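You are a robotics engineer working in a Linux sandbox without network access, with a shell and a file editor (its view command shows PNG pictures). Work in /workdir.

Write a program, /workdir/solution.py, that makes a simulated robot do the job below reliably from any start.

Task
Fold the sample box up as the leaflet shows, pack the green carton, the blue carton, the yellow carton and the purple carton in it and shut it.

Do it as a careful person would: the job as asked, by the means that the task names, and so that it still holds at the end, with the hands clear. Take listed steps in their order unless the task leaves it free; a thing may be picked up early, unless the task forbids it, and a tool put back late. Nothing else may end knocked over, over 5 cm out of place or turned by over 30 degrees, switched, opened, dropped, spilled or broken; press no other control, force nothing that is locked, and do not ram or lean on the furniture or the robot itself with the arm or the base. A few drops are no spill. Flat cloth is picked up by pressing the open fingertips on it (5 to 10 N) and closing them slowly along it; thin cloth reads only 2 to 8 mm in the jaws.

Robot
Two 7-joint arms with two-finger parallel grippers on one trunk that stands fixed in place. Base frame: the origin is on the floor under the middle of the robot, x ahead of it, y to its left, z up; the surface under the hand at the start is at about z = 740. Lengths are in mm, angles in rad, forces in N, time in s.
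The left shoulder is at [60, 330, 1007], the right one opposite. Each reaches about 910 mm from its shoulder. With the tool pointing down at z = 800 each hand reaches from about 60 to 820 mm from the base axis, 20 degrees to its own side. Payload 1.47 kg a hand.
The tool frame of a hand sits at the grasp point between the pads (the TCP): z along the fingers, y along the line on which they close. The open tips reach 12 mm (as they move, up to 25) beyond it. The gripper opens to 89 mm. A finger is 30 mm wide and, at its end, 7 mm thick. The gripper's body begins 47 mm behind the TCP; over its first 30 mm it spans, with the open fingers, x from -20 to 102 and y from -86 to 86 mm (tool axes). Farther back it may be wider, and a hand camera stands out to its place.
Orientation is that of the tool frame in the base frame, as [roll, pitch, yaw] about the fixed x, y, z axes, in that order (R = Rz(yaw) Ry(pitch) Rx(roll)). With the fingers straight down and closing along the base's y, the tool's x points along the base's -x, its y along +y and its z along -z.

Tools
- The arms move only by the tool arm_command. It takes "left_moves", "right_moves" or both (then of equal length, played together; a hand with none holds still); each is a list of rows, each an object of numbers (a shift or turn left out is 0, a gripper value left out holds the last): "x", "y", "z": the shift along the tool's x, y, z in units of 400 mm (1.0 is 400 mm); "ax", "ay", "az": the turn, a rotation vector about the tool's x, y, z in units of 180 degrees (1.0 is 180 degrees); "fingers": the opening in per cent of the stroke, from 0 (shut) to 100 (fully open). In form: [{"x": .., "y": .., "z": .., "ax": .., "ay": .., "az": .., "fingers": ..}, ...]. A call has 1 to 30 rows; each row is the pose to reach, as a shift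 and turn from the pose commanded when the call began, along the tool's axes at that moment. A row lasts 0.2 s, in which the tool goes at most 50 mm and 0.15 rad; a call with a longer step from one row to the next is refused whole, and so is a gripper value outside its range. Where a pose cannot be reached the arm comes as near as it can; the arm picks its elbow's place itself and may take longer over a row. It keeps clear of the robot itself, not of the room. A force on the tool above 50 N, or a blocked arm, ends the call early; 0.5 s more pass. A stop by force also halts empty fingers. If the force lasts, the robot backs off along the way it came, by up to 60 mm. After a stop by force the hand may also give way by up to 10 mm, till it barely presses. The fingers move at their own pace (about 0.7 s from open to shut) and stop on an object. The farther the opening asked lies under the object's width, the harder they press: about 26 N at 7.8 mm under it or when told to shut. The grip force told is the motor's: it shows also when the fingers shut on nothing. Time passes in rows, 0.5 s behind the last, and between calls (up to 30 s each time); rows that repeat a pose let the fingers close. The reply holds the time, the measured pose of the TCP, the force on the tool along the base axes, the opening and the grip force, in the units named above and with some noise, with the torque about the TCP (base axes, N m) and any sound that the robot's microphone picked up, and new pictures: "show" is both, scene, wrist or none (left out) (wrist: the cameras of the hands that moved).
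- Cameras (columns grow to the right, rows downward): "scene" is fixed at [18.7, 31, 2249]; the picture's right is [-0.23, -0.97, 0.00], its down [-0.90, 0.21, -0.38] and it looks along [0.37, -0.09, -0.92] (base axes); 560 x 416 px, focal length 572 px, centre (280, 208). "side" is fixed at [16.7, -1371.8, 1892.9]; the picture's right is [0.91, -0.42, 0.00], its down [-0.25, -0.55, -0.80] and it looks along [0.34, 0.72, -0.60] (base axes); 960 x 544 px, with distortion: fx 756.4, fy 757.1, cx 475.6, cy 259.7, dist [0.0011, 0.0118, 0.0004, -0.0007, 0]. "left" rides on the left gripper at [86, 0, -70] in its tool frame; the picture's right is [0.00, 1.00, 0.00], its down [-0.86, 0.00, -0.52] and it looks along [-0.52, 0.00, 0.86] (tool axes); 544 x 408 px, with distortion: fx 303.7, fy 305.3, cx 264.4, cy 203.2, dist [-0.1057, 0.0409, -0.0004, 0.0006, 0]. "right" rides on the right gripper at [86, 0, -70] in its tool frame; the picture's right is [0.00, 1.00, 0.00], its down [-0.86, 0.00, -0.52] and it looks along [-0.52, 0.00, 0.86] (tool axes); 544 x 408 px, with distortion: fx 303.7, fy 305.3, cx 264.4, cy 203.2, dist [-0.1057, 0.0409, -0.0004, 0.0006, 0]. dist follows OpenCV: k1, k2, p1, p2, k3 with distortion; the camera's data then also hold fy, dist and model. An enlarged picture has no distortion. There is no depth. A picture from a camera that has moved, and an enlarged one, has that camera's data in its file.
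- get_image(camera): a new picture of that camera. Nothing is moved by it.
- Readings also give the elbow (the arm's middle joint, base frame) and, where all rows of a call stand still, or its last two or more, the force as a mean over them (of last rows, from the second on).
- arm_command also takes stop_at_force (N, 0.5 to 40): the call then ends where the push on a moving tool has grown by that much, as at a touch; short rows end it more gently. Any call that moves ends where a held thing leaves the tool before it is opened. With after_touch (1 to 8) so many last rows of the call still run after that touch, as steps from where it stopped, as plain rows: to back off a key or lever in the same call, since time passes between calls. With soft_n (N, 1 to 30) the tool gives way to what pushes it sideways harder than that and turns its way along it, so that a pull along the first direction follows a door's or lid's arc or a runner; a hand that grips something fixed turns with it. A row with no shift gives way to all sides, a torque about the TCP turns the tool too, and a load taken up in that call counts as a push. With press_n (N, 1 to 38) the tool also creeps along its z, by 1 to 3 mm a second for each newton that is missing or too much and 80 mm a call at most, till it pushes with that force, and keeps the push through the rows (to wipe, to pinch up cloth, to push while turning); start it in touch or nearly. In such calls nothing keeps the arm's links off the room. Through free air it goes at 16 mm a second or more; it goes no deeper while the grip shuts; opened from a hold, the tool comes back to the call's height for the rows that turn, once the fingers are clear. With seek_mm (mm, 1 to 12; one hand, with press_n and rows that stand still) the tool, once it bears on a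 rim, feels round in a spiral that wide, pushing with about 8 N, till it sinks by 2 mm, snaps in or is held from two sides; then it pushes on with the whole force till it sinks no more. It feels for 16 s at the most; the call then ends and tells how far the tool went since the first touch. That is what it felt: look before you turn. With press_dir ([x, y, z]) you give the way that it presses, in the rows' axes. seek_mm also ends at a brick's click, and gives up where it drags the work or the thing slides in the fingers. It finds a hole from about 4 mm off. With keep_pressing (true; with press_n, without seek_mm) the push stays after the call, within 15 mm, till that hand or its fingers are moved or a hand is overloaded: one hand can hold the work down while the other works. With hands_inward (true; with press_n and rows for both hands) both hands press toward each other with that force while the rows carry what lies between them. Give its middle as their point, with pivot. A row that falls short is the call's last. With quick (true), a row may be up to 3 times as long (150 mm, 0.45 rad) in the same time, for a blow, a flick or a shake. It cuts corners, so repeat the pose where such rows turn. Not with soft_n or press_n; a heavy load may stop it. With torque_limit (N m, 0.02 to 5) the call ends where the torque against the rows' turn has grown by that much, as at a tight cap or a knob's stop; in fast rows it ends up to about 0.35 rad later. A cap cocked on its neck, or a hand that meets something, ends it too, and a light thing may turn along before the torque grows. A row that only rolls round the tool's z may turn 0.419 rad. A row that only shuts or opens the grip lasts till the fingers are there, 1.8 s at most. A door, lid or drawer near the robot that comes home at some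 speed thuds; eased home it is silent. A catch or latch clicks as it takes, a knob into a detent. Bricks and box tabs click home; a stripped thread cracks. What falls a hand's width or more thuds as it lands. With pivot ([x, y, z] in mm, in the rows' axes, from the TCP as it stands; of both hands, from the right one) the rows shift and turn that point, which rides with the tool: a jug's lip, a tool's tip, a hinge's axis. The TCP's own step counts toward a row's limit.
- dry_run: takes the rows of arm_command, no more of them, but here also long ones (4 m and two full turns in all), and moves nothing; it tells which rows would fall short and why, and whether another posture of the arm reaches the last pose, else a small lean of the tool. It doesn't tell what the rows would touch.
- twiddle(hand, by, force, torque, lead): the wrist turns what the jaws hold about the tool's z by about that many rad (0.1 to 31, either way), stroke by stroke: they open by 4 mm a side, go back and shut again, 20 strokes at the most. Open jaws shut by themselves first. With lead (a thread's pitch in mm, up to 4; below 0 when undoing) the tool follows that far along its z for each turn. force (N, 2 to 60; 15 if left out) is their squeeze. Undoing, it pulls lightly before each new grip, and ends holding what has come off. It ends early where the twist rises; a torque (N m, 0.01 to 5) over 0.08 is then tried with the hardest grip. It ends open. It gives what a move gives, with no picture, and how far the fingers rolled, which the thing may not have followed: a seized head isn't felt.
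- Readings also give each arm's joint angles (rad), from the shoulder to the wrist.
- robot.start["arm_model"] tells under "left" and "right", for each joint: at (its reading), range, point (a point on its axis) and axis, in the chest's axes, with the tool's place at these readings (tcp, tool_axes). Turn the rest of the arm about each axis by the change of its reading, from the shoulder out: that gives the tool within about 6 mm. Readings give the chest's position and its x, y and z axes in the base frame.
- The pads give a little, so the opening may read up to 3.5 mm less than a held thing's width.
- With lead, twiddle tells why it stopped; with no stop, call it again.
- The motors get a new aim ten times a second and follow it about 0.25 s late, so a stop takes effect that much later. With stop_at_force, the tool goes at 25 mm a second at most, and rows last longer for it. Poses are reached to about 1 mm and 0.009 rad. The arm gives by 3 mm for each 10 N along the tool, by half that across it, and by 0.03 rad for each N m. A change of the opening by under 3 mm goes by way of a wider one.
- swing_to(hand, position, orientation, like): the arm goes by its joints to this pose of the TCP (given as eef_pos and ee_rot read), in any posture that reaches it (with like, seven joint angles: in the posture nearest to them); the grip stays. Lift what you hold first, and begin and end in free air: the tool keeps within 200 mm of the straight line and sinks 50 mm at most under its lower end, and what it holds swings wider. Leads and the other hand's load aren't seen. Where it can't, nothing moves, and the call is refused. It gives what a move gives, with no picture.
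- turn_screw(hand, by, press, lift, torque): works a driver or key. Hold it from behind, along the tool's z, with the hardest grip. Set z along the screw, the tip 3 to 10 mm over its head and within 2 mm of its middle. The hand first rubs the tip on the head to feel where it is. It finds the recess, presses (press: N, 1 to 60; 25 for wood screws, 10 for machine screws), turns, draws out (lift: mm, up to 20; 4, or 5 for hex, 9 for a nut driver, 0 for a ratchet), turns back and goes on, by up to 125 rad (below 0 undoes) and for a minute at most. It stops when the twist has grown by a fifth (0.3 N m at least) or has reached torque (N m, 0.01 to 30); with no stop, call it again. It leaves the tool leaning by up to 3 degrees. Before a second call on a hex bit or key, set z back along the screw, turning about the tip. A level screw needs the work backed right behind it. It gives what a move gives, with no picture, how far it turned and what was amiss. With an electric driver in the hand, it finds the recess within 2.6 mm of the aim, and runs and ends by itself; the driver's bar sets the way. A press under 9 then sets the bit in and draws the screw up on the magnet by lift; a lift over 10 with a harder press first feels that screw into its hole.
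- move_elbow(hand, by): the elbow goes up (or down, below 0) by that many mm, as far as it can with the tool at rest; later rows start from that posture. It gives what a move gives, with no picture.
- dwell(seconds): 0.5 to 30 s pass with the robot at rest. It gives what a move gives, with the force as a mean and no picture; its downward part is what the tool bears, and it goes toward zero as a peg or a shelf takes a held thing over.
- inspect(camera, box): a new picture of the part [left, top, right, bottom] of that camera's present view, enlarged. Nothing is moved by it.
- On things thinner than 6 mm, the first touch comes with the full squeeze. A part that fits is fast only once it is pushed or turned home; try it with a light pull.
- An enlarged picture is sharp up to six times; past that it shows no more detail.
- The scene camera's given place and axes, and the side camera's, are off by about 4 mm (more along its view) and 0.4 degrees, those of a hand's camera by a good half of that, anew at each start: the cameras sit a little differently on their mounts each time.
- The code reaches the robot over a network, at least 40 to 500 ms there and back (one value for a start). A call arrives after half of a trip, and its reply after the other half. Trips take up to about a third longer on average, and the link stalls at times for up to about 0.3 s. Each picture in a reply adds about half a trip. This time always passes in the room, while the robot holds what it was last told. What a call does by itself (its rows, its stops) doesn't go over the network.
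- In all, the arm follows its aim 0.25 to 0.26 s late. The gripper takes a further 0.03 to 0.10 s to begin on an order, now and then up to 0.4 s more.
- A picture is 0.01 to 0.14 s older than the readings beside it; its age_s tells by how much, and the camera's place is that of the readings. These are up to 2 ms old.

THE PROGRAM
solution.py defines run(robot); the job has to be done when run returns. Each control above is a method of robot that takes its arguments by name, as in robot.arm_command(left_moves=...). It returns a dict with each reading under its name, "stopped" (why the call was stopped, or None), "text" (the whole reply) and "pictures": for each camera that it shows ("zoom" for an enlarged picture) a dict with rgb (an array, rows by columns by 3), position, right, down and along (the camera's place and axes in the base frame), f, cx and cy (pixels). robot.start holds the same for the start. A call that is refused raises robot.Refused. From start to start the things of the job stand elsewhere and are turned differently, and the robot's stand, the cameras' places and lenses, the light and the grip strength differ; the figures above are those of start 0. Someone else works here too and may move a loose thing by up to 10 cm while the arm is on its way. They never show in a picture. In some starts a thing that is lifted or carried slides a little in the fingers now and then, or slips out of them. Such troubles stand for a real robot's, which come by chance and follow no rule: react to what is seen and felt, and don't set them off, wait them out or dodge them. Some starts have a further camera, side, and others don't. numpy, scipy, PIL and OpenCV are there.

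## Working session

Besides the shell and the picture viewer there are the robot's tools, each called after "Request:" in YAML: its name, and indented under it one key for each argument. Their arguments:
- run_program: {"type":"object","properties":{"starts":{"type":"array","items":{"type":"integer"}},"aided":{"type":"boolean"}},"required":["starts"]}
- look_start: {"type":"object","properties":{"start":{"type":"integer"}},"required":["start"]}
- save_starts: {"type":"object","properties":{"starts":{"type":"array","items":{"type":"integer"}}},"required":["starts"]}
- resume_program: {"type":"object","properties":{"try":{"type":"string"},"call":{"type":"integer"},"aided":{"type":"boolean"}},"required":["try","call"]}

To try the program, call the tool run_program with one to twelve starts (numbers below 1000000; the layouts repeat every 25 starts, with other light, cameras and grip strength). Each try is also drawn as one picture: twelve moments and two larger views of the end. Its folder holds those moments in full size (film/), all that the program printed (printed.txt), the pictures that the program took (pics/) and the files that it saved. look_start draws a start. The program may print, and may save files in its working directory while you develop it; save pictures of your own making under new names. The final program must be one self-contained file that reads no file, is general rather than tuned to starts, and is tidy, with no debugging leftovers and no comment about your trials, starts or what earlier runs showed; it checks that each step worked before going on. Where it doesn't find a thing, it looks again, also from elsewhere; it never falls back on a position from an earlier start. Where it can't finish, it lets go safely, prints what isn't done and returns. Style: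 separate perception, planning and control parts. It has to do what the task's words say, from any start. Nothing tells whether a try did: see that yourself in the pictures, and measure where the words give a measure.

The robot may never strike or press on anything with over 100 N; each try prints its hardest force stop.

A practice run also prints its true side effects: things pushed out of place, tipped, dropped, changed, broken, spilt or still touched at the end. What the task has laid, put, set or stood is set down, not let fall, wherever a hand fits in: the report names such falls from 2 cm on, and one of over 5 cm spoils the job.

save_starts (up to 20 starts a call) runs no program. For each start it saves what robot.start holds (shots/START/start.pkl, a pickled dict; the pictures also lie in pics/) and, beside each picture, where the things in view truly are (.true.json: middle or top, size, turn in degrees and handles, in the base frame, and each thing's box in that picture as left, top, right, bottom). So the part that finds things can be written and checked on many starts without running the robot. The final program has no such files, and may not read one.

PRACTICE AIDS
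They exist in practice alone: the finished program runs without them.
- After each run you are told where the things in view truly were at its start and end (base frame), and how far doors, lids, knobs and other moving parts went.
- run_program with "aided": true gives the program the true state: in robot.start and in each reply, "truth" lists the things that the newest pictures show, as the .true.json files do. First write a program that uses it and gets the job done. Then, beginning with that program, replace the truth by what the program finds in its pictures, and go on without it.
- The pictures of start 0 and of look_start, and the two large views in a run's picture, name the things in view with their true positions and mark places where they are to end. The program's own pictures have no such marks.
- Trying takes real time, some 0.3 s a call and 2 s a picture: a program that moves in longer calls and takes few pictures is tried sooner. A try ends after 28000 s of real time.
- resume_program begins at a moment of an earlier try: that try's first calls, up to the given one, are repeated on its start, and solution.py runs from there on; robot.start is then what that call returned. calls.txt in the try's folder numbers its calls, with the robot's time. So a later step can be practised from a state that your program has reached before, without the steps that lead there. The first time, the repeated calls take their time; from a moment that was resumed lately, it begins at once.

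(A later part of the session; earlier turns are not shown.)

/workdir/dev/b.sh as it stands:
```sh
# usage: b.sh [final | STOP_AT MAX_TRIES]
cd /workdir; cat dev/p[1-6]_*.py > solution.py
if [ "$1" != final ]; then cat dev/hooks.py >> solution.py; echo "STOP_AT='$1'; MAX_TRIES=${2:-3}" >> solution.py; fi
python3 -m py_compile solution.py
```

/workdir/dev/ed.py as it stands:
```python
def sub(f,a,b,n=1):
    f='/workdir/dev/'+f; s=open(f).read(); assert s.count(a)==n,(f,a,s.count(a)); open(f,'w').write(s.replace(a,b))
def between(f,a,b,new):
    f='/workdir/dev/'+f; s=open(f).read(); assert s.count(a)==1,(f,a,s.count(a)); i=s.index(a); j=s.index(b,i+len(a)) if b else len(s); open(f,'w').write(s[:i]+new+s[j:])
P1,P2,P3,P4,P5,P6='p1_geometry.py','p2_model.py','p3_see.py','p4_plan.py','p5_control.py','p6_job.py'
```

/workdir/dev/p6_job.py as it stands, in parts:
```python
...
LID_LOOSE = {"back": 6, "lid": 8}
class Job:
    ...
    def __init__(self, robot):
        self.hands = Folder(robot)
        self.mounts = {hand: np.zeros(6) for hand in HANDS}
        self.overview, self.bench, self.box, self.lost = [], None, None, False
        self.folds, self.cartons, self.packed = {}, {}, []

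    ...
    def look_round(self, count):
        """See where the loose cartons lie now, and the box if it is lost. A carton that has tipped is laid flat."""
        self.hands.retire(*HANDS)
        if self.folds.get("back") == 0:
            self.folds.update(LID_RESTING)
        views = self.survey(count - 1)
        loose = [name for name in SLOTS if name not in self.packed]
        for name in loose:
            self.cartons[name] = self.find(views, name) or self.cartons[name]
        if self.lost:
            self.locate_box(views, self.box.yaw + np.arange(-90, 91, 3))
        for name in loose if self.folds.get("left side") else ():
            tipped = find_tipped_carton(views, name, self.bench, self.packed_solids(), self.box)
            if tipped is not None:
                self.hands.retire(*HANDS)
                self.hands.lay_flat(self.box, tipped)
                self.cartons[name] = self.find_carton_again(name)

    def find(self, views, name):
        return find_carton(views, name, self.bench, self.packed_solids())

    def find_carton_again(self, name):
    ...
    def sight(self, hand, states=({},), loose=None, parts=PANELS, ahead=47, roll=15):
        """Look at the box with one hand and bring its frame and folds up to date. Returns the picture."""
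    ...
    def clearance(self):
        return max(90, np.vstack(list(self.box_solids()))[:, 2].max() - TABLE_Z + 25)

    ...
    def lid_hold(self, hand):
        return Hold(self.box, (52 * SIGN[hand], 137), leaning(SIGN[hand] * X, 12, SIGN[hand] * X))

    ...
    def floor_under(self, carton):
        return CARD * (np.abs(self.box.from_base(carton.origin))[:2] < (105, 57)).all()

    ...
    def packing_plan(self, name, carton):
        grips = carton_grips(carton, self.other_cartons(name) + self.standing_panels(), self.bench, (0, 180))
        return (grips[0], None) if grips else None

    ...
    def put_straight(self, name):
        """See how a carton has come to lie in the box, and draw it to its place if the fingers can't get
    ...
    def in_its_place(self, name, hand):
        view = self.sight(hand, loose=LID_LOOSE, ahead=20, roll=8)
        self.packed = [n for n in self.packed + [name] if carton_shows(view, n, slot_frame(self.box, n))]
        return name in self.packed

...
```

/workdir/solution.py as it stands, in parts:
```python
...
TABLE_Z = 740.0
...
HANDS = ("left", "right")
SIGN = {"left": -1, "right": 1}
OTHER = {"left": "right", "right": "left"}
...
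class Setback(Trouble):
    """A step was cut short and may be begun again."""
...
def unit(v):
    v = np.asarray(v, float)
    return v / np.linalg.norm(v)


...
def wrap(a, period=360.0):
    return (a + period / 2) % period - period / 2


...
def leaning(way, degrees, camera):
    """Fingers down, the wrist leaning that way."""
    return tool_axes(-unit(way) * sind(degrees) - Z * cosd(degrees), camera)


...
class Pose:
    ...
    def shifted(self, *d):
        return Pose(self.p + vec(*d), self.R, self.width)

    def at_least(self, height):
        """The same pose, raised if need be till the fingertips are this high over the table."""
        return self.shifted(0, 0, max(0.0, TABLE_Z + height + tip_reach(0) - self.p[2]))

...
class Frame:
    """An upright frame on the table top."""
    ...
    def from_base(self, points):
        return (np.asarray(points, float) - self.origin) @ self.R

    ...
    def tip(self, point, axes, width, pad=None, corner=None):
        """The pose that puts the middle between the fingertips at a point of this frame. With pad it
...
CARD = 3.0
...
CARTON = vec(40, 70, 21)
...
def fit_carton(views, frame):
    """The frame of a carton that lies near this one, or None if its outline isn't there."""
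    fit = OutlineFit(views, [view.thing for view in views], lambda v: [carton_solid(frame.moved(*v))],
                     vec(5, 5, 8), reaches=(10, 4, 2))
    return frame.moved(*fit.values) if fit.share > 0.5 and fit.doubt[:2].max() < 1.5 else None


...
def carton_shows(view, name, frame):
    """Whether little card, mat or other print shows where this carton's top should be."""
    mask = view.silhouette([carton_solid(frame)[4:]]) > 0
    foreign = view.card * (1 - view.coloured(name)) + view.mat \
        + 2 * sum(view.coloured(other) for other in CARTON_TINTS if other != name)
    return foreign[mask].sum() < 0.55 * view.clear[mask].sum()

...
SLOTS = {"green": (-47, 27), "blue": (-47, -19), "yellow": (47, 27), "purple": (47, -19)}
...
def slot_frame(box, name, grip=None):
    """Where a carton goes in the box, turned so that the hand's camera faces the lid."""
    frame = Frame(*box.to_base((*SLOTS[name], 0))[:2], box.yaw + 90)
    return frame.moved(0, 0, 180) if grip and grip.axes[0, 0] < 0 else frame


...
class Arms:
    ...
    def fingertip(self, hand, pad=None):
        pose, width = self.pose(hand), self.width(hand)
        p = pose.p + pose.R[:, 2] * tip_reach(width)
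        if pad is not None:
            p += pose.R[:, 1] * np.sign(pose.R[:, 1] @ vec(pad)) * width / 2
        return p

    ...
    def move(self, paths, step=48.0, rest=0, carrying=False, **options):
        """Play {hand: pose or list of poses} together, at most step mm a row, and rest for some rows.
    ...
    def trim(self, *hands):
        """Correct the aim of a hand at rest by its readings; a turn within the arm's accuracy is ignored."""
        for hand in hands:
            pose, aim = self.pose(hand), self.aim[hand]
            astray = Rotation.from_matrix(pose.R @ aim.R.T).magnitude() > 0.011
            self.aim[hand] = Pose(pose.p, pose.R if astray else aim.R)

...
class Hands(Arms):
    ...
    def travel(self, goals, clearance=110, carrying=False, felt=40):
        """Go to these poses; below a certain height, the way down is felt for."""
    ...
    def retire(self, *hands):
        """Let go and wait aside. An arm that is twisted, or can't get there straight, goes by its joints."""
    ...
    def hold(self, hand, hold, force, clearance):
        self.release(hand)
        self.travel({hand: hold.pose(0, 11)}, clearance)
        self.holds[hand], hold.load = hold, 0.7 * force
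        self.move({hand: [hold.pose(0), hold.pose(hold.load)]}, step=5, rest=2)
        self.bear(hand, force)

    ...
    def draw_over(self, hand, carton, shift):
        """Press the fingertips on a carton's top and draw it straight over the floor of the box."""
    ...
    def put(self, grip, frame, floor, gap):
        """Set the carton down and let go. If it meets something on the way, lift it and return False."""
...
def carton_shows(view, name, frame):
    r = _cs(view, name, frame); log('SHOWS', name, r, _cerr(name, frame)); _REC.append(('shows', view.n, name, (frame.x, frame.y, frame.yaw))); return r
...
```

```bash
cd /workdir; ls dev; ls runs | tail -5; ls runs/064_start22 runs/064_start22/pics | head -20; nproc; sed -n '/def floor_under/,/def shut/p' dev/p6_job.py; sed -n '/def lay_flat/,/def put/p' dev/p5_control.py; sed -n '/^def find_tipped/,/^def carton_shows/p' dev/p3_see.py
```

```text
b.sh
core.py
core_old.py
dbg.py
e1.py
e1_full.py
ed.py
ends.py
hooks.py
kin.py
lg.sh
lib.py
lib0.py
m1.png
m2.png
model.py
mont.py
old46
old48
old56
old57
old60
orth.py
ortho5.png
p1_geometry.py
p2_model.py
p3_see.py
p4_plan.py
p5_control.py
p6_job.py
pic.py
rl.py
rl.sh
rx.py
see.py
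sk.py
t_cal.py
t_find.py
t_tip.py
util.py
x_drop.py
x_drop2.py
x_fric.py
x_roll.py
063_start23
064_start12
064_start21
064_start22
064_start23
runs/064_start22:
calls.txt
film.png
log.txt
printed.txt
rec.pkl
solution.py
2
    def floor_under(self, carton):
        return CARD * (np.abs(self.box.from_base(carton.origin))[:2] < (105, 57)).all()

    def take_up(self, name, plan):
        """Hover over a carton, see how it lies now and pick it up. plan(carton) gives the grip and
        the place to take it to, and these are returned."""
        for _ in range(4):
            carton = self.cartons[name]
            grip, place = plan(carton)
            self.hands.retire(OTHER[grip.hand])
            self.hands.travel({grip.hand: grip.pose(carton, 80, 18)}, self.clearance())
            view = self.picture(grip.hand)
            seen = (carton_shows(view, name, carton) and fit_carton([view], carton)) or self.find([view], name)
            near = seen and math.hypot(seen.x - carton.x, seen.y - carton.y) < 12 and abs(wrap(seen.yaw - carton.yaw, 180)) < 12
            seen = seen or self.find_carton_again(name)
            self.cartons[name] = Frame(seen.x, seen.y, carton.yaw + wrap(seen.yaw - carton.yaw, 180))
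            if near:
                self.hands.pick(grip, self.cartons[name], self.floor_under(seen))
                return grip, place
        raise Setback(f"the {name} carton is not where it was")

    def carry(self, name, grip, goal):
        raised = lid_edge(self.folds)[1] > 15
        self.hands.carry(grip, way_round(self.box, grip, self.cartons[name], goal) if raised else [goal])

    def park(self, name, zone):
        grip, place = self.take_up(name, lambda carton: plan_parking(
            carton, self.other_cartons(name), self.standing_panels(), self.bench, zone))
        self.carry(name, grip, place)
        if not self.hands.put(grip, place, 0, grip.gap):
            raise Setback("the place for a carton is not free")
        self.cartons[name] = place

    def packing_plan(self, name, carton):
        grips = carton_grips(carton, self.other_cartons(name) + self.standing_panels(), self.bench, (0, 180))
        return (grips[0], None) if grips else None

    def pack(self, names, count):
        """Put in whichever of these cartons is not yet in the box."""
        return all(name in self.packed or self.put_in(name) for name in names) and set(names) <= set(self.packed)

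    def put_in(self, name):
        hands = self.hands
        if hands.holds or self.folds["back"] == 0:
            self.let_lid_rise()
        if self.floor_under(self.cartons[name]) and self.put_straight(name):
            return True
        if self.askew():
            self.align()
        if not self.packing_plan(name, self.cartons[name]):
            self.park(name, working_zone(self.bench, self.box, []))
        grip, _ = self.take_up(name, lambda carton: self.packing_plan(name, carton) or self.give_way(name))
        beside = self.box.to_base((210 * SIGN[grip.hand], 0, 0))
        self.carry(name, grip, Frame(*beside[:2], slot_frame(self.box, name, grip).yaw))
        self.sight(OTHER[grip.hand], loose=LID_LOOSE)
        hands.retire(OTHER[grip.hand])
        slot = slot_frame(self.box, name, grip)
        hands.carry(grip, [slot])
        self.glance(grip.hand, carton_solid(slot) + CARRY_HEIGHT * Z)
        if not hands.put(grip, slot, CARD, 6):
            raise Setback(f"the {name} carton does not go into its place")
        self.cartons[name] = slot
        return self.in_its_place(name, grip.hand)

    def put_straight(self, name):
        """See how a carton has come to lie in the box, and draw it to its place if the fingers can't get
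        round it. Returns whether it is in its place; if not, it is to be picked up again."""
        hand = "left" if SLOTS[name][0] < 0 else "right"
        for _ in range(3):
            view = self.sight(hand, loose=LID_LOOSE, ahead=20, roll=8)
            seen, slot = self.find([view], name) or self.find_carton_again(name), slot_frame(self.box, name)
            turn = wrap(seen.yaw - slot.yaw, 180)
            self.cartons[name] = Frame(seen.x, seen.y, slot.yaw + turn)
            if math.hypot(seen.x - slot.x, seen.y - slot.y) < 5 and abs(turn) < 6:
                return self.in_its_place(name, hand)
            if self.packing_plan(name, seen) or not self.floor_under(seen):
                break
            self.hands.retire(hand)
            self.hands.hold(OTHER[hand], self.lid_hold(OTHER[hand]), 20, self.clearance())
            self.hands.draw_over(hand, self.cartons[name], slot.origin - seen.origin)
            self.hands.retire(*HANDS)
        return False

    def in_its_place(self, name, hand):
        view = self.sight(hand, loose=LID_LOOSE, ahead=20, roll=8)
        self.packed = [n for n in self.packed + [name] if carton_shows(view, n, slot_frame(self.box, n))]
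        return name in self.packed

    @staticmethod
    def give_way(name):
        raise Setback(f"the {name} carton can't be taken by its ends")

    def shut(self, count):
    def lay_flat(self, box, body):
        """Take a tipped carton by the sides of its upper part, and lay it down beside the box."""
        x, y, _ = body[body[:, 2] > 44].mean(0)
        hand, span = "left" if x < 0 else "right", CARTON[0]
        foot = SIGN[hand] * np.sign(abs(body[:, 0].mean()) - 106.5) * X
        take = box.tip((x, y, 41), leaning(X, 0, foot), span)
        down = box.tip((170 * SIGN[hand], 40, 5), leaning(-Y, 35, Y), span).opened(span - 8)
        self.travel({hand: take.opened(span + 34)}, felt=75)
        self.move({hand: take.opened(span - 8)}, rest=1)
        self._check_held(Grip(hand, 90))
        self.travel({hand: down.shifted(0, 0, 70)}, 86, carrying=True)
        self.move({hand: down}, step=4, carrying=True, stop_at_force=4)
        self.move({hand: self.aim[hand].opened(span + 34)})
        self.move({hand: self.aim[hand].at_least(110)}, step=20)

    def draw_over(self, hand, carton, shift):
        """Press the fingertips on a carton's top and draw it straight over the floor of the box."""
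        above = carton.tip((0, 0, 54), leaning(X, 0, X), 30)
        self.travel({hand: above})
        self.move({hand: self.aim[hand]}, rest=18, press_n=7)
        self.trim(hand)
        self.move({hand: self.aim[hand].shifted(shift + 3 * unit(shift))}, step=2, press_n=7)
        self.trim(hand)
        self.move({hand: self.aim[hand].at_least(60)}, step=15)

    def put(self, grip, frame, floor, gap):
def find_tipped_carton(views, name, bench, known, box):
    """Points all through a carton that leans on a side wall or stands on end by it, in the box frame; or None."""
    def covered(body):
        return sum(e[view.silhouette([box.to_base(body)]) > 0].sum() for view, e in zip(views, evidence))

    near = spot_carton(views, name, bench)
    if near is None or (np.abs(box.from_base(near))[:2] > (210, 80)).any():
        return None
    lattice = np.array(list(itertools.product(*(np.linspace(-0.5, 0.5, n) for n in (4, 7, 3))))) * CARTON
    places = grid(*(np.arange(c - 52, c + 53, 4) for c in box.from_base(near)[:2]), 1.5).reshape(-1, 1, 3)
    evidence, options = [view.like_carton(name, known) for view in views], []
    for tilt, turn in [(0, a) for a in range(0, 180, 15)] + [(a, 90) for a in (-55, -42, 42, 55, 90)]:
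        body = lattice @ (rot(Y, tilt) @ rot_z(turn)).T
        bodies = places + body - Z * body[:, 2].min()
        points = box.to_base(bodies)
        scores = np.mean([sample(e, view.pixels(points)).mean(1) for view, e in zip(views, evidence)], axis=0)
        options += [(covered(bodies[i]), tilt, bodies[i]) for i in np.argsort(scores)[-8:] if scores[i] > 0.15]
    _, tilt, body = max(options, key=lambda option: option[0] * (0.93 if option[1] else 1), default=(0, 0, None))
    return body if tilt else None


def carton_shows(view, name, frame):ls: cannot access 'runs/064_start22/pics': No such file or directory
```

```bash
cd /workdir; cat > /tmp/e.py <<'EOF'
exec(open('/workdir/dev/ed.py').read())
sub(P3,'''    """Points all through a carton that leans on a side wall or stands on end by it, in the box frame; or None."""''','''    """For a carton that leans on a side wall or stands on end by it: X and Y of its upper part in the
    box frame, and whether its foot is inside the box. None for any other."""''')
sub(P3,'''    return body if tilt else None''','''    return (*body[body[:, 2] > 44].mean(0)[:2], abs(body[:, 0].mean()) < 106.5) if tilt else None''')
sub(P5,'def lay_flat(self, box, body):','def lay_flat(self, box, x, y, inside):')
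sub(P5,'''        x, y, _ = body[body[:, 2] > 44].mean(0)
''','')
sub(P5,'''        foot = SIGN[hand] * np.sign(abs(body[:, 0].mean()) - 106.5) * X
        take = box.tip((x, y, 41), leaning(X, 0, foot), span)''','''        take = box.tip((x, y, 41), leaning(X, 0, SIGN[hand] * (-X if inside else X)), span)''')
between(P5,'    def draw_over(','    def put(self','''    def draw_over(self, hand, carton, shift):
        """Press the fingertips on a carton's top and draw it straight over the floor of the box.
        Returns whether it lay flat; if it didn't, it is left as it is."""
        self.travel({hand: carton.tip((0, 0, 66), leaning(X, 0, X), 30)})
        self.move({hand: self.aim[hand]}, rest=22, press_n=7)
        self.trim(hand)
        flat = self.fingertip(hand)[2] < TABLE_Z + CARD + CARTON[2] + 8
        if flat:
            self.move({hand: self.aim[hand].shifted(shift + 2 * unit(shift))}, step=2, press_n=7)
            self.trim(hand)
        self.move({hand: self.aim[hand].at_least(75)}, step=15)
        return flat

''')
sub(P6,'''            if tipped is not None:
                self.hands.retire(*HANDS)
                self.hands.lay_flat(self.box, tipped)
                self.cartons[name] = self.find_carton_again(name)
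''','''            if tipped:
                self.lay_flat(name, *tipped)
''')
between(P6,'    def put_straight(','    def in_its_place','''    def put_straight(self, name):
        """See how a carton has come to lie in the box, and draw it clear if the fingers can't get round it.
        Returns whether it can stay as it is; if not, it is to be picked up and set down again."""
        hand = "left" if SLOTS[name][0] < 0 else "right"
        for _ in range(4):
            view = self.sight(hand, loose=LID_LOOSE, ahead=20, roll=8)
            seen, slot = self.find([view], name) or self.find_carton_again(name), slot_frame(self.box, name)
            turn, shift = wrap(seen.yaw - slot.yaw, 180), slot.origin - seen.origin
            self.cartons[name] = Frame(seen.x, seen.y, slot.yaw + turn)
            free = self.packing_plan(name, seen) or not self.floor_under(seen)
            if np.linalg.norm(shift) < 5 and abs(turn) < 6 and (name in self.retaken or not free):
                return self.in_its_place(name, hand)
            if free:
                self.retaken.add(name)
                return False
            self.hands.retire(hand)
            self.hands.hold(OTHER[hand], self.lid_hold(OTHER[hand]), 20, self.clearance())
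            if not self.hands.draw_over(hand, self.cartons[name], shift):
                self.lay_flat(name, 90 * SIGN[hand], self.box.from_base(seen.origin)[1], True)
                return False
            self.hands.retire(*HANDS)
        raise Setback(f"the {name} carton lies awry in the box")

    def lay_flat(self, name, x, y, inside):
        self.hands.retire(*HANDS)
        self.hands.lay_flat(self.box, x, y, inside)
        self.cartons[name] = self.find_carton_again(name)

''')
sub(P6,'''        self.folds, self.cartons, self.packed = {}, {}, []''','''        self.folds, self.cartons, self.packed, self.retaken = {}, {}, [], set()''')
sub(P6,'''            seen = (carton_shows(view, name, carton) and fit_carton([view], carton)) or self.find([view], name)
''','''            seen = carton_shows(view, name, carton) and (carton if self.in_box(carton) else fit_carton([view], carton))
            seen = seen or self.find([view], name)
''')
sub(P6,'''    def floor_under(self, carton):
        return CARD * (np.abs(self.box.from_base(carton.origin))[:2] < (105, 57)).all()
''','''    def in_box(self, carton):
        return bool((np.abs(self.box.from_base(carton.origin))[:2] < (105, 57)).all())
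''')
s=open('/workdir/dev/p6_job.py').read()
s=s.replace('self.cartons[name], self.floor_under(seen))','self.cartons[name], CARD * self.in_box(seen))').replace('self.floor_under(','self.in_box(')
open('/workdir/dev/p6_job.py','w').write(s)
EOF
python3 /tmp/e.py; grep -n 'floor_under\|in_box' dev/p6_job.py; sh dev/b.sh final; python3 -m pyflakes solution.py 2>&1 | head; wc -l solution.py; mkdir -p dev/old65; cp dev/p[1-6]_*.py dev/old65/
```

```text
322:    def in_box(self, carton):
334:            seen = carton_shows(view, name, carton) and (carton if self.in_box(carton) else fit_carton([view], carton))
340:                self.hands.pick(grip, self.cartons[name], CARD * self.in_box(seen))
368:        if self.in_box(self.cartons[name]) and self.put_straight(name):
396:            free = self.packing_plan(name, seen) or not self.in_box(seen)
python3.13: No module named pyflakes
1817 solution.py
```

```bash
cd /workdir; wc -l solution.py; ls dev; grep -c "hooks\|rec.pkl" solution.py; python3 -m py_compile solution.py && echo ok
```

```text
1817 solution.py
b.sh
core.py
core_old.py
dbg.py
e1.py
e1_full.py
ed.py
ends.py
hooks.py
kin.py
lg.sh
lib.py
lib0.py
m1.png
m2.png
model.py
mont.py
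old46
old48
old56
old57
old60
old65
orth.py
ortho5.png
p1_geometry.py
p2_model.py
p3_see.py
p4_plan.py
p5_control.py
p6_job.py
pic.py
rl.py
rl.sh
rx.py
see.py
sk.py
t_cal.py
t_find.py
t_tip.py
util.py
x_drop.py
x_drop2.py
x_fric.py
x_roll.py
0
ok
```

Request:
run_program:
  starts: [100,101,102,103,104,105,106,107,108,109,110,111]

```text
start 100: the program ran to its end; ended at 660 s after 302 calls; force stops 0; side effects: none; picture: runs/065_start100/film.png
truly, at the start (base frame, mm): sample box middle [542.0, 40.0, 742.0], turned 166.0 degrees; green carton middle [721.0, 269.0, 750.0], turned -174.0 degrees; sample box inside top [541.0, 38.0, 743.0], turned 166.0 degrees; blue carton middle [690.0, 185.0, 750.0], turned -108.0 degrees; yellow carton middle [402.0, -325.0, 750.0], turned 160.0 degrees; purple carton middle [534.0, -446.0, 750.0], turned 95.0 degrees; sample box lid flap middle [490.0, -169.0, 742.0], turned to -0.0 degrees (shut 90.0, open 0.0); sample box lid middle [506.0, -104.0, 742.0], turned to 0.0 degrees (shut 90.0, open 0.0); sample box right lid wing middle [394.0, -78.0, 742.0], turned to 0.0 degrees (shut 90.0, open 0.0); sample box back wall middle [523.0, -35.0, 742.0], turned to -0.0 degrees (shut 90.0, open 0.0); sample box right back ear middle [403.0, -4.0, 742.0], turned to 0.0 degrees (shut 90.0, open 0.0); sample box left lid wing middle [616.0, -134.0, 742.0], turned to 0.0 degrees (shut 90.0, open 0.0); sample box right side middle [421.0, 70.0, 742.0], turned to -0.0 degrees (shut 90.0, open 0.0); sample box left back ear middle [643.0, -64.0, 742.0], turned to 0.0 degrees (shut 90.0, open 0.0); sample box left side middle [662.0, 10.0, 742.0], turned to -0.0 degrees (shut 90.0, open 0.0); sample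 box front wall middle [560.0, 114.0, 742.0], turned to -0.0 degrees (shut 90.0, open 0.0)
truly, at the end (base frame, mm): sample box middle [441.0, -17.0, 741.0], turned -92.0 degrees; green carton middle [469.0, 29.0, 753.0], turned 177.0 degrees; sample box inside top [443.0, -17.0, 743.0], turned -92.0 degrees; blue carton middle [424.0, 31.0, 753.0], turned 178.0 degrees; yellow carton middle [462.0, -66.0, 753.0], turned 178.0 degrees; purple carton middle [418.0, -64.0, 753.0], turned -2.0 degrees; sample box right side middle [437.0, -123.0, 759.0], turned to 90.2 degrees (shut 90.0, open 0.0); sample box right lid wing middle [442.0, -117.0, 763.0], turned to 99.8 degrees (shut 90.0, open 0.0); sample box right back ear middle [493.0, -105.0, 759.0], turned to 92.8 degrees (shut 90.0, open 0.0); sample box left side middle [445.0, 89.0, 759.0], turned to 90.2 degrees (shut 90.0, open 0.0); sample box left lid wing middle [450.0, 82.0, 763.0], turned to 100.8 degrees (shut 90.0, open 0.0); sample box right front ear middle [382.0, -100.0, 759.0], turned to 89.4 degrees (shut 90.0, open 0.0); sample box left back ear middle [501.0, 67.0, 759.0], turned to 89.2 degrees (shut 90.0, open 0.0); green plug middle [477.0, -582.0, 746.0], turned 177.0 degrees; black plug middle [514.0, -582.0, 746.0], turned 177.0 degrees; sample box left front ear middle [389.0, 70.0, 759.0], turned to 89.4 degrees (shut 90.0, open 0.0)
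truly, parts that move: sample box lid flap turns from 90 (shut) to 0 (open) degrees: -0 at the start, -8.9 to 111.8 on the way, 84.8 at the end; sample box lid turns from 90 (shut) to 0 (open) degrees: 0 at the start, -0.1 to 94.2 on the way, 94.2 at the end; sample box right lid wing turns from 90 (shut) to 0 (open) degrees: 0 at the start, 0 to 169.3 on the way, 99.8 at the end; sample box back wall turns from 90 (shut) to 0 (open) degrees: -0 at the start, -0 to 90.8 on the way, 86.5 at the end; sample box right back ear turns from 90 (shut) to 0 (open) degrees: 0 at the start, -76.6 to 171 on the way, 92.8 at the end; sample box left lid wing turns from 90 (shut) to 0 (open) degrees: 0 at the start, 0 to 170.9 on the way, 100.8 at the end; sample box right side turns from 90 (shut) to 0 (open) degrees: -0 at the start, -0 to 159.7 on the way, 90.2 at the end; sample box left back ear turns from 90 (shut) to 0 (open) degrees: 0 at the start, -75.9 to 170.2 on the way, 89.2 at the end
The box is folded, packed and shut.

start 101: the program ran to its end; ended at 713 s after 324 calls; force stops 0; side effects: none; picture: runs/065_start101/film.png
truly, at the start (base frame, mm): sample box middle [497.0, -16.0, 742.0], turned -104.0 degrees; green carton middle [589.0, 359.0, 750.0], turned 60.0 degrees; sample box inside top [499.0, -16.0, 743.0], turned -104.0 degrees; blue carton middle [499.0, 359.0, 750.0], turned -24.0 degrees; yellow carton middle [444.0, -201.0, 750.0], turned -6.0 degrees; purple carton middle [636.0, -271.0, 750.0], turned 81.0 degrees; sample box left front ear middle [452.0, 123.0, 742.0], turned to -0.0 degrees (shut 90.0, open 0.0); sample box right lid wing middle [616.0, -163.0, 742.0], turned to 0.0 degrees (shut 90.0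, open 0.0); sample box right back ear middle [541.0, -154.0, 742.0], turned to 0.0 degrees (shut 90.0, open 0.0); sample box left side middle [527.0, 105.0, 742.0], turned to -0.0 degrees (shut 90.0, open 0.0); sample box right side middle [467.0, -136.0, 742.0], turned to -0.0 degrees (shut 90.0, open 0.0); sample box left back ear middle [600.0, 86.0, 742.0], turned to 0.0 degrees (shut 90.0, open 0.0); sample box inner wall middle [382.0, 12.0, 742.0], turned to 0.0 degrees (shut 90.0, open 0.0); sample box wall top middle [402.0, 8.0, 742.0], turned to 0.0 degrees (shut 90.0, open 0.0); sample box lid middle [641.0, -51.0, 742.0], turned to 0.0 degrees (shut 90.0, open 0.0); sample box front wall middle [422.0, 3.0, 742.0], turned to -0.0 degrees (shut 90.0, open 0.0)
truly, at the end (base frame, mm): sample box middle [442.0, -14.0, 741.0], turned -93.0 degrees; green carton middle [470.0, 33.0, 753.0], turned -3.0 degrees; sample box inside top [444.0, -14.0, 743.0], turned -93.0 degrees; blue carton middle [422.0, 33.0, 753.0], turned -3.0 degrees; yellow carton middle [467.0, -60.0, 753.0], turned 177.0 degrees; purple carton middle [420.0, -61.0, 753.0], turned -3.0 degrees; green plug middle [477.0, -482.0, 746.0], turned 177.0 degrees; black plug middle [514.0, -482.0, 746.0], turned 177.0 degrees; blue plug middle [551.0, -494.0, 746.0], turned 177.0 degrees; red plug middle [440.0, -506.0, 746.0], turned 177.0 degrees; white plug middle [403.0, -494.0, 746.0], turned 177.0 degrees; yellow plug middle [588.0, -506.0, 746.0], turned 177.0 degrees; sample box right lid wing middle [442.0, -114.0, 766.0], turned to 99.8 degrees (shut 90.0, open 0.0); sample box right side middle [437.0, -121.0, 759.0], turned to 90.1 degrees (shut 90.0, open 0.0); sample box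 right back ear middle [493.0, -103.0, 759.0], turned to 90.2 degrees (shut 90.0, open 0.0); sample box left side middle [447.0, 92.0, 759.0], turned to 90.2 degrees (shut 90.0, open 0.0)
truly, parts that move: sample box left front ear turns from 90 (shut) to 0 (open) degrees: -0 at the start, -75.5 to 171.8 on the way, 89.4 at the end; sample box right lid wing turns from 90 (shut) to 0 (open) degrees: 0 at the start, 0 to 169.1 on the way, 99.8 at the end; sample box right back ear turns from 90 (shut) to 0 (open) degrees: 0 at the start, -75.6 to 168.8 on the way, 90.2 at the end; sample box left side turns from 90 (shut) to 0 (open) degrees: -0 at the start, -0 to 159.4 on the way, 90.2 at the end; sample box right side turns from 90 (shut) to 0 (open) degrees: -0 at the start, -0.1 to 159.4 on the way, 90.1 at the end; sample box left back ear turns from 90 (shut) to 0 (open) degrees: 0 at the start, -75.5 to 171.5 on the way, 90.9 at the end; sample box inner wall turns from 90 (shut) to 0 (open) degrees: 0 at the start, -0.4 to 112.9 on the way, 90.2 at the end; sample box wall top turns from 90 (shut) to 0 (open) degrees: 0 at the start, -0.1 to 98.5 on the way, 88.7 at the end
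The box is folded, packed and shut.

start 102: the program ran to its end; ended at 826 s after 328 calls; force stops 0; side effects: none; picture: runs/065_start102/film.png
truly, at the start (base frame, mm): sample box middle [499.0, 14.0, 742.0], turned -168.0 degrees; green carton middle [355.0, 225.0, 750.0], turned -40.0 degrees; sample box inside top [500.0, 12.0, 743.0], turned -168.0 degrees; blue carton middle [450.0, 253.0, 750.0], turned -64.0 degrees; yellow carton middle [604.0, -256.0, 750.0], turned -156.0 degrees; purple carton middle [437.0, -400.0, 750.0], turned -165.0 degrees; sample box lid flap middle [544.0, -197.0, 742.0], turned to -0.0 degrees (shut 90.0, open 0.0); sample box lid middle [530.0, -131.0, 742.0], turned to 0.0 degrees (shut 90.0, open 0.0); sample box left lid wing middle [642.0, -110.0, 742.0], turned to 0.0 degrees (shut 90.0, open 0.0); sample box right front ear middle [362.0, 64.0, 742.0], turned to -0.0 degrees (shut 90.0, open 0.0); sample box right lid wing middle [418.0, -157.0, 742.0], turned to 0.0 degrees (shut 90.0, open 0.0); sample box inner wall middle [475.0, 130.0, 742.0], turned to 0.0 degrees (shut 90.0, open 0.0); sample box wall top middle [479.0, 110.0, 742.0], turned to 0.0 degrees (shut 90.0, open 0.0); sample box front wall middle [483.0, 89.0, 742.0], turned to -0.0 degrees (shut 90.0, open 0.0); sample box back wall middle [515.0, -61.0, 742.0], turned to -0.0 degrees (shut 90.0, open 0.0); sample box right side middle [378.0, -12.0, 742.0], turned to -0.0 degrees (shut 90.0, open 0.0)
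truly, at the end (base frame, mm): sample box middle [364.0, -20.0, 741.0], turned -92.0 degrees; green carton middle [394.0, 29.0, 753.0], turned -2.0 degrees; sample box inside top [366.0, -20.0, 743.0], turned -92.0 degrees; blue carton middle [342.0, 29.0, 753.0], turned 178.0 degrees; yellow carton middle [389.0, -68.0, 753.0], turned 178.0 degrees; purple carton middle [342.0, -67.0, 753.0], turned 179.0 degrees; black plug middle [414.0, -532.0, 746.0], turned 177.0 degrees; blue plug middle [451.0, -544.0, 746.0], turned 177.0 degrees; sample box right back ear middle [416.0, -108.0, 759.0], turned to 91.7 degrees (shut 90.0, open 0.0); yellow plug middle [488.0, -556.0, 746.0], turned 177.0 degrees; sample box right lid wing middle [365.0, -119.0, 764.0], turned to 101.0 degrees (shut 90.0, open 0.0); sample box right side middle [360.0, -126.0, 759.0], turned to 90.3 degrees (shut 90.0, open 0.0); green plug middle [377.0, -532.0, 746.0], turned 177.0 degrees; sample box left side middle [368.0, 87.0, 759.0], turned to 91.1 degrees (shut 90.0, open 0.0); sample box left lid wing middle [372.0, 80.0, 764.0], turned to 100.5 degrees (shut 90.0, open 0.0); sample box left back ear middle [423.0, 64.0, 758.0], turned to 89.2 degrees (shut 90.0, open 0.0)
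truly, parts that move: sample box lid flap turns from 90 (shut) to 0 (open) degrees: -0 at the start, -12.9 to 110.3 on the way, 85.1 at the end; sample box lid turns from 90 (shut) to 0 (open) degrees: 0 at the start, -0.2 to 93.8 on the way, 93.8 at the end; sample box left lid wing turns from 90 (shut) to 0 (open) degrees: 0 at the start, 0 to 169.8 on the way, 100.5 at the end; sample box right front ear turns from 90 (shut) to 0 (open) degrees: -0 at the start, -77.2 to 171.6 on the way, 89.4 at the end; sample box right lid wing turns from 90 (shut) to 0 (open) degrees: 0 at the start, 0 to 170.5 on the way, 101 at the end; sample box inner wall turns from 90 (shut) to 0 (open) degrees: 0 at the start, 0 to 110.8 on the way, 93.1 at the end; sample box wall top turns from 90 (shut) to 0 (open) degrees: 0 at the start, 0 to 98.6 on the way, 85.7 at the end; sample box front wall turns from 90 (shut) to 0 (open) degrees: -0 at the start, -0.1 to 92 on the way, 89.1 at the end
The box is folded, packed and shut.

start 103: the program ran to its end; ended at 674 s after 303 calls; force stops 0; side effects: none; picture: runs/065_start103/film.png
truly, at the start (base frame, mm): sample box middle [452.0, 17.0, 742.0], turned -110.0 degrees; green carton middle [474.0, 304.0, 750.0], turned -178.0 degrees; sample box inside top [454.0, 16.0, 743.0], turned -110.0 degrees; blue carton middle [613.0, 238.0, 750.0], turned -61.0 degrees; yellow carton middle [584.0, -167.0, 753.0], turned -137.0 degrees; purple carton middle [642.0, -291.0, 750.0], turned -169.0 degrees; sample box right back ear middle [481.0, -125.0, 742.0], turned to 0.0 degrees (shut 90.0, open 0.0); sample box right side middle [409.0, -100.0, 742.0], turned to -0.0 degrees (shut 90.0, open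 0.0); sample box right lid wing middle [554.0, -142.0, 741.0], turned to -0.1 degrees (shut 90.0, open 0.0); sample box right front ear middle [337.0, -73.0, 742.0], turned to -0.0 degrees (shut 90.0, open 0.0); sample box back wall middle [524.0, -10.0, 742.0], turned to -0.0 degrees (shut 90.0, open 0.0); sample box lid middle [591.0, -34.0, 742.0], turned to -0.0 degrees (shut 90.0, open 0.0); sample box front wall middle [380.0, 43.0, 742.0], turned to 0.0 degrees (shut 90.0, open 0.0); sample box wall top middle [361.0, 51.0, 742.0], turned to 0.0 degrees (shut 90.0, open 0.0); sample box inner wall middle [341.0, 58.0, 742.0], turned to 0.0 degrees (shut 90.0, open 0.0); sample box lid flap middle [655.0, -57.0, 742.0], turned to 0.0 degrees (shut 90.0, open 0.0)
truly, at the end (base frame, mm): sample box middle [401.0, -20.0, 741.0], turned -91.0 degrees; green carton middle [431.0, 27.0, 753.0], turned 179.0 degrees; sample box inside top [403.0, -20.0, 743.0], turned -91.0 degrees; blue carton middle [386.0, 27.0, 753.0], turned 179.0 degrees; yellow carton middle [428.0, -67.0, 753.0], turned 179.0 degrees; purple carton middle [378.0, -67.0, 753.0], turned 179.0 degrees; black plug middle [464.0, -482.0, 746.0], turned 177.0 degrees; blue plug middle [501.0, -494.0, 746.0], turned 177.0 degrees; green plug middle [427.0, -482.0, 746.0], turned 177.0 degrees; yellow plug middle [538.0, -506.0, 746.0], turned 177.0 degrees; red plug middle [390.0, -506.0, 746.0], turned 177.0 degrees; sample box right side middle [400.0, -126.0, 759.0], turned to 90.4 degrees (shut 90.0, open 0.0); sample box right lid wing middle [405.0, -120.0, 763.0], turned to 99.6 degrees (shut 90.0, open 0.0); sample box right back ear middle [455.0, -107.0, 759.0], turned to 92.4 degrees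 (shut 90.0, open 0.0); white plug middle [353.0, -494.0, 746.0], turned 177.0 degrees; sample box left side middle [403.0, 86.0, 759.0], turned to 90.4 degrees (shut 90.0, open 0.0)
truly, parts that move: sample box right back ear turns from 90 (shut) to 0 (open) degrees: 0 at the start, -77.6 to 170.5 on the way, 92.4 at the end; sample box right side turns from 90 (shut) to 0 (open) degrees: -0 at the start, -0.1 to 160 on the way, 90.4 at the end; sample box right lid wing turns from 90 (shut) to 0 (open) degrees: -0.1 at the start, -0.1 to 168.7 on the way, 99.6 at the end; sample box right front ear turns from 90 (shut) to 0 (open) degrees: -0 at the start, -77.6 to 171 on the way, 89.4 at the end; sample box back wall turns from 90 (shut) to 0 (open) degrees: -0 at the start, -0 to 90.8 on the way, 86.5 at the end; sample box lid turns from 90 (shut) to 0 (open) degrees: -0 at the start, -0.2 to 94.3 on the way, 94.3 at the end; sample box front wall turns from 90 (shut) to 0 (open) degrees: 0 at the start, 0 to 91.9 on the way, 89.1 at the end; sample box wall top turns from 90 (shut) to 0 (open) degrees: 0 at the start, -0.1 to 98.5 on the way, 87.9 at the end
The box is folded, packed and shut.

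start 104: the program ran to its end; ended at 881 s after 379 calls; force stops 0; side effects: none; picture: runs/065_start104/film.png
truly, at the start (base frame, mm): sample box middle [509.0, 84.0, 742.0], turned 106.0 degrees; green carton middle [356.0, 209.0, 750.0], turned -44.0 degrees; sample box inside top [507.0, 83.0, 743.0], turned 106.0 degrees; blue carton middle [564.0, 355.0, 750.0], turned 145.0 degrees; yellow carton middle [319.0, -161.0, 750.0], turned -156.0 degrees; purple carton middle [355.0, -285.0, 750.0], turned 162.0 degrees; sample box left back ear middle [471.0, -56.0, 742.0], turned to 0.0 degrees (shut 90.0, open 0.0); sample box left lid wing middle [397.0, -69.0, 742.0], turned to 0.0 degrees (shut 90.0, open 0.0); sample box left side middle [544.0, -35.0, 742.0], turned to -0.0 degrees (shut 90.0, open 0.0); sample box back wall middle [435.0, 62.0, 742.0], turned to -0.0 degrees (shut 90.0, open 0.0); sample box lid middle [367.0, 42.0, 742.0], turned to 0.0 degrees (shut 90.0, open 0.0); sample box left front ear middle [618.0, -13.0, 742.0], turned to -0.0 degrees (shut 90.0, open 0.0); sample box lid flap middle [302.0, 23.0, 742.0], turned to -0.0 degrees (shut 90.0, open 0.0); sample box front wall middle [582.0, 106.0, 742.0], turned to -0.0 degrees (shut 90.0, open 0.0); sample box wall top middle [603.0, 111.0, 742.0], turned to 0.0 degrees (shut 90.0, open 0.0); sample box right back ear middle [401.0, 181.0, 742.0], turned to 0.0 degrees (shut 90.0, open 0.0)
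truly, at the end (base frame, mm): sample box middle [361.0, -16.0, 741.0], turned -92.0 degrees; green carton middle [391.0, 31.0, 753.0], turned -2.0 degrees; sample box inside top [363.0, -16.0, 743.0], turned -92.0 degrees; blue carton middle [342.0, 33.0, 753.0], turned -2.0 degrees; yellow carton middle [385.0, -64.0, 753.0], turned 178.0 degrees; purple carton middle [342.0, -61.0, 753.0], turned 178.0 degrees; blue plug middle [451.0, -494.0, 746.0], turned 177.0 degrees; black plug middle [414.0, -482.0, 746.0], turned 177.0 degrees; yellow plug middle [488.0, -506.0, 746.0], turned 177.0 degrees; green plug middle [377.0, -482.0, 746.0], turned 177.0 degrees; sample box right back ear middle [413.0, -104.0, 758.0], turned to 92.0 degrees (shut 90.0, open 0.0); red plug middle [340.0, -506.0, 746.0], turned 177.0 degrees; sample box right lid wing middle [363.0, -116.0, 764.0], turned to 101.8 degrees (shut 90.0, open 0.0); sample box right side middle [357.0, -122.0, 759.0], turned to 91.4 degrees (shut 90.0, open 0.0); white plug middle [303.0, -494.0, 746.0], turned 177.0 degrees; sample box left side middle [365.0, 90.0, 759.0], turned to 91.1 degrees (shut 90.0, open 0.0)
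truly, parts that move: sample box left back ear turns from 90 (shut) to 0 (open) degrees: 0 at the start, -75.8 to 171.9 on the way, 89.2 at the end; sample box left lid wing turns from 90 (shut) to 0 (open) degrees: 0 at the start, 0 to 166.6 on the way, 98.4 at the end; sample box left side turns from 90 (shut) to 0 (open) degrees: -0 at the start, -0.1 to 159.5 on the way, 91.1 at the end; sample box back wall turns from 90 (shut) to 0 (open) degrees: -0 at the start, -0 to 90.9 on the way, 86.5 at the end; sample box lid turns from 90 (shut) to 0 (open) degrees: 0 at the start, -0.2 to 94.2 on the way, 94.1 at the end; sample box left front ear turns from 90 (shut) to 0 (open) degrees: -0 at the start, -75.9 to 172 on the way, 89.4 at the end; sample box lid flap turns from 90 (shut) to 0 (open) degrees: -0 at the start, -10.5 to 121.4 on the way, 84.8 at the end; sample box front wall turns from 90 (shut) to 0 (open) degrees: -0 at the start, -0.1 to 92.1 on the way, 89.1 at the end
The box is folded, packed and shut.

start 105: the program ran to its end; ended at 105 s after 97 calls; force stops 0; side effects: none; picture: runs/065_start105/film.png
truly, at the start (base frame, mm): sample box middle [640.0, 69.0, 742.0], turned 125.0 degrees; green carton middle [774.0, 256.0, 750.0], turned -131.0 degrees; sample box inside top [639.0, 68.0, 743.0], turned 125.0 degrees; blue carton middle [490.0, 219.0, 750.0], turned -8.0 degrees; yellow carton middle [615.0, -331.0, 750.0], turned 86.0 degrees; purple carton middle [719.0, -234.0, 750.0], turned 11.0 degrees; sample box left lid wing middle [582.0, -111.0, 742.0], turned to 0.0 degrees (shut 90.0, open 0.0); sample box right back ear middle [507.0, 128.0, 742.0], turned to 0.0 degrees (shut 90.0, open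 0.0); sample box right lid wing middle [451.0, 78.0, 742.0], turned to 0.0 degrees (shut 90.0, open 0.0); sample box right side middle [569.0, 171.0, 742.0], turned to -0.0 degrees (shut 90.0, open 0.0); sample box lid flap middle [463.0, -54.0, 742.0], turned to -0.0 degrees (shut 90.0, open 0.0); sample box left back ear middle [648.0, -76.0, 742.0], turned to 0.0 degrees (shut 90.0, open 0.0); sample box lid middle [518.0, -15.0, 742.0], turned to 0.0 degrees (shut 90.0, open 0.0); green plug middle [527.0, -482.0, 746.0], turned 177.0 degrees; black plug middle [564.0, -482.0, 746.0], turned 177.0 degrees; sample box right front ear middle [633.0, 215.0, 742.0], turned to -0.0 degrees (shut 90.0, open 0.0)
truly, at the end (base frame, mm): sample box middle [640.0, 69.0, 742.0], turned 125.0 degrees; green carton middle [774.0, 256.0, 750.0], turned -131.0 degrees; sample box inside top [639.0, 68.0, 743.0], turned 125.0 degrees; blue carton middle [490.0, 219.0, 750.0], turned -8.0 degrees; yellow carton middle [615.0, -331.0, 750.0], turned 86.0 degrees; purple carton middle [719.0, -234.0, 750.0], turned 11.0 degrees; green plug middle [527.0, -482.0, 746.0], turned 177.0 degrees; white plug middle [453.0, -494.0, 746.0], turned 177.0 degrees; sample box right side middle [569.0, 171.0, 742.0], turned to -0.0 degrees (shut 90.0, open 0.0); red plug middle [490.0, -506.0, 746.0], turned 177.0 degrees; sample box right front ear middle [633.0, 215.0, 742.0], turned to -0.0 degrees (shut 90.0, open 0.0); sample box right back ear middle [507.0, 128.0, 742.0], turned to 0.0 degrees (shut 90.0, open 0.0); sample box left lid wing middle [582.0, -111.0, 742.0], turned to 0.0 degrees (shut 90.0, open 0.0); sample box right lid wing middle [451.0, 78.0, 742.0], turned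 to 0.0 degrees (shut 90.0, open 0.0); sample box lid flap middle [463.0, -54.0, 742.0], turned to -0.0 degrees (shut 90.0, open 0.0); sample box left back ear middle [648.0, -76.0, 742.0], turned to 0.0 degrees (shut 90.0, open 0.0)
truly, parts that move: sample box left lid wing turns from 90 (shut) to 0 (open) degrees: 0 at the start, 0 to 0 on the way, 0 at the end; sample box right back ear turns from 90 (shut) to 0 (open) degrees: 0 at the start, 0 to 0 on the way, 0 at the end; sample box right lid wing turns from 90 (shut) to 0 (open) degrees: 0 at the start, 0 to 0 on the way, 0 at the end; sample box right side turns from 90 (shut) to 0 (open) degrees: -0 at the start, -0 to -0 on the way, -0 at the end; sample box lid flap turns from 90 (shut) to 0 (open) degrees: -0 at the start, -0 to -0 on the way, -0 at the end; sample box left back ear turns from 90 (shut) to 0 (open) degrees: 0 at the start, 0 to 0 on the way, 0 at the end; sample box lid turns from 90 (shut) to 0 (open) degrees: 0 at the start, 0 to 0 on the way, 0 at the end; sample box right front ear turns from 90 (shut) to 0 (open) degrees: -0 at the start, -0 to -0 on the way, -0 at the end
Could not find the box and the cartons: it was not seen to work.
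Not done: find the box and the cartons; lay the blank out at the front of the bench; fold the right side up; fold the left side up; fold the left ears in; fold the right ears in; roll the front wall into its slots; fold the back wall up; fold the flap; fold the right wing; fold the left wing; pack the green carton; pack the blue carton; pack the yellow carton; pack the purple carton; shut the lid.

start 106: the program ran to its end; ended at 873 s after 379 calls; force stops 0; side effects: none; picture: runs/065_start106/film.png
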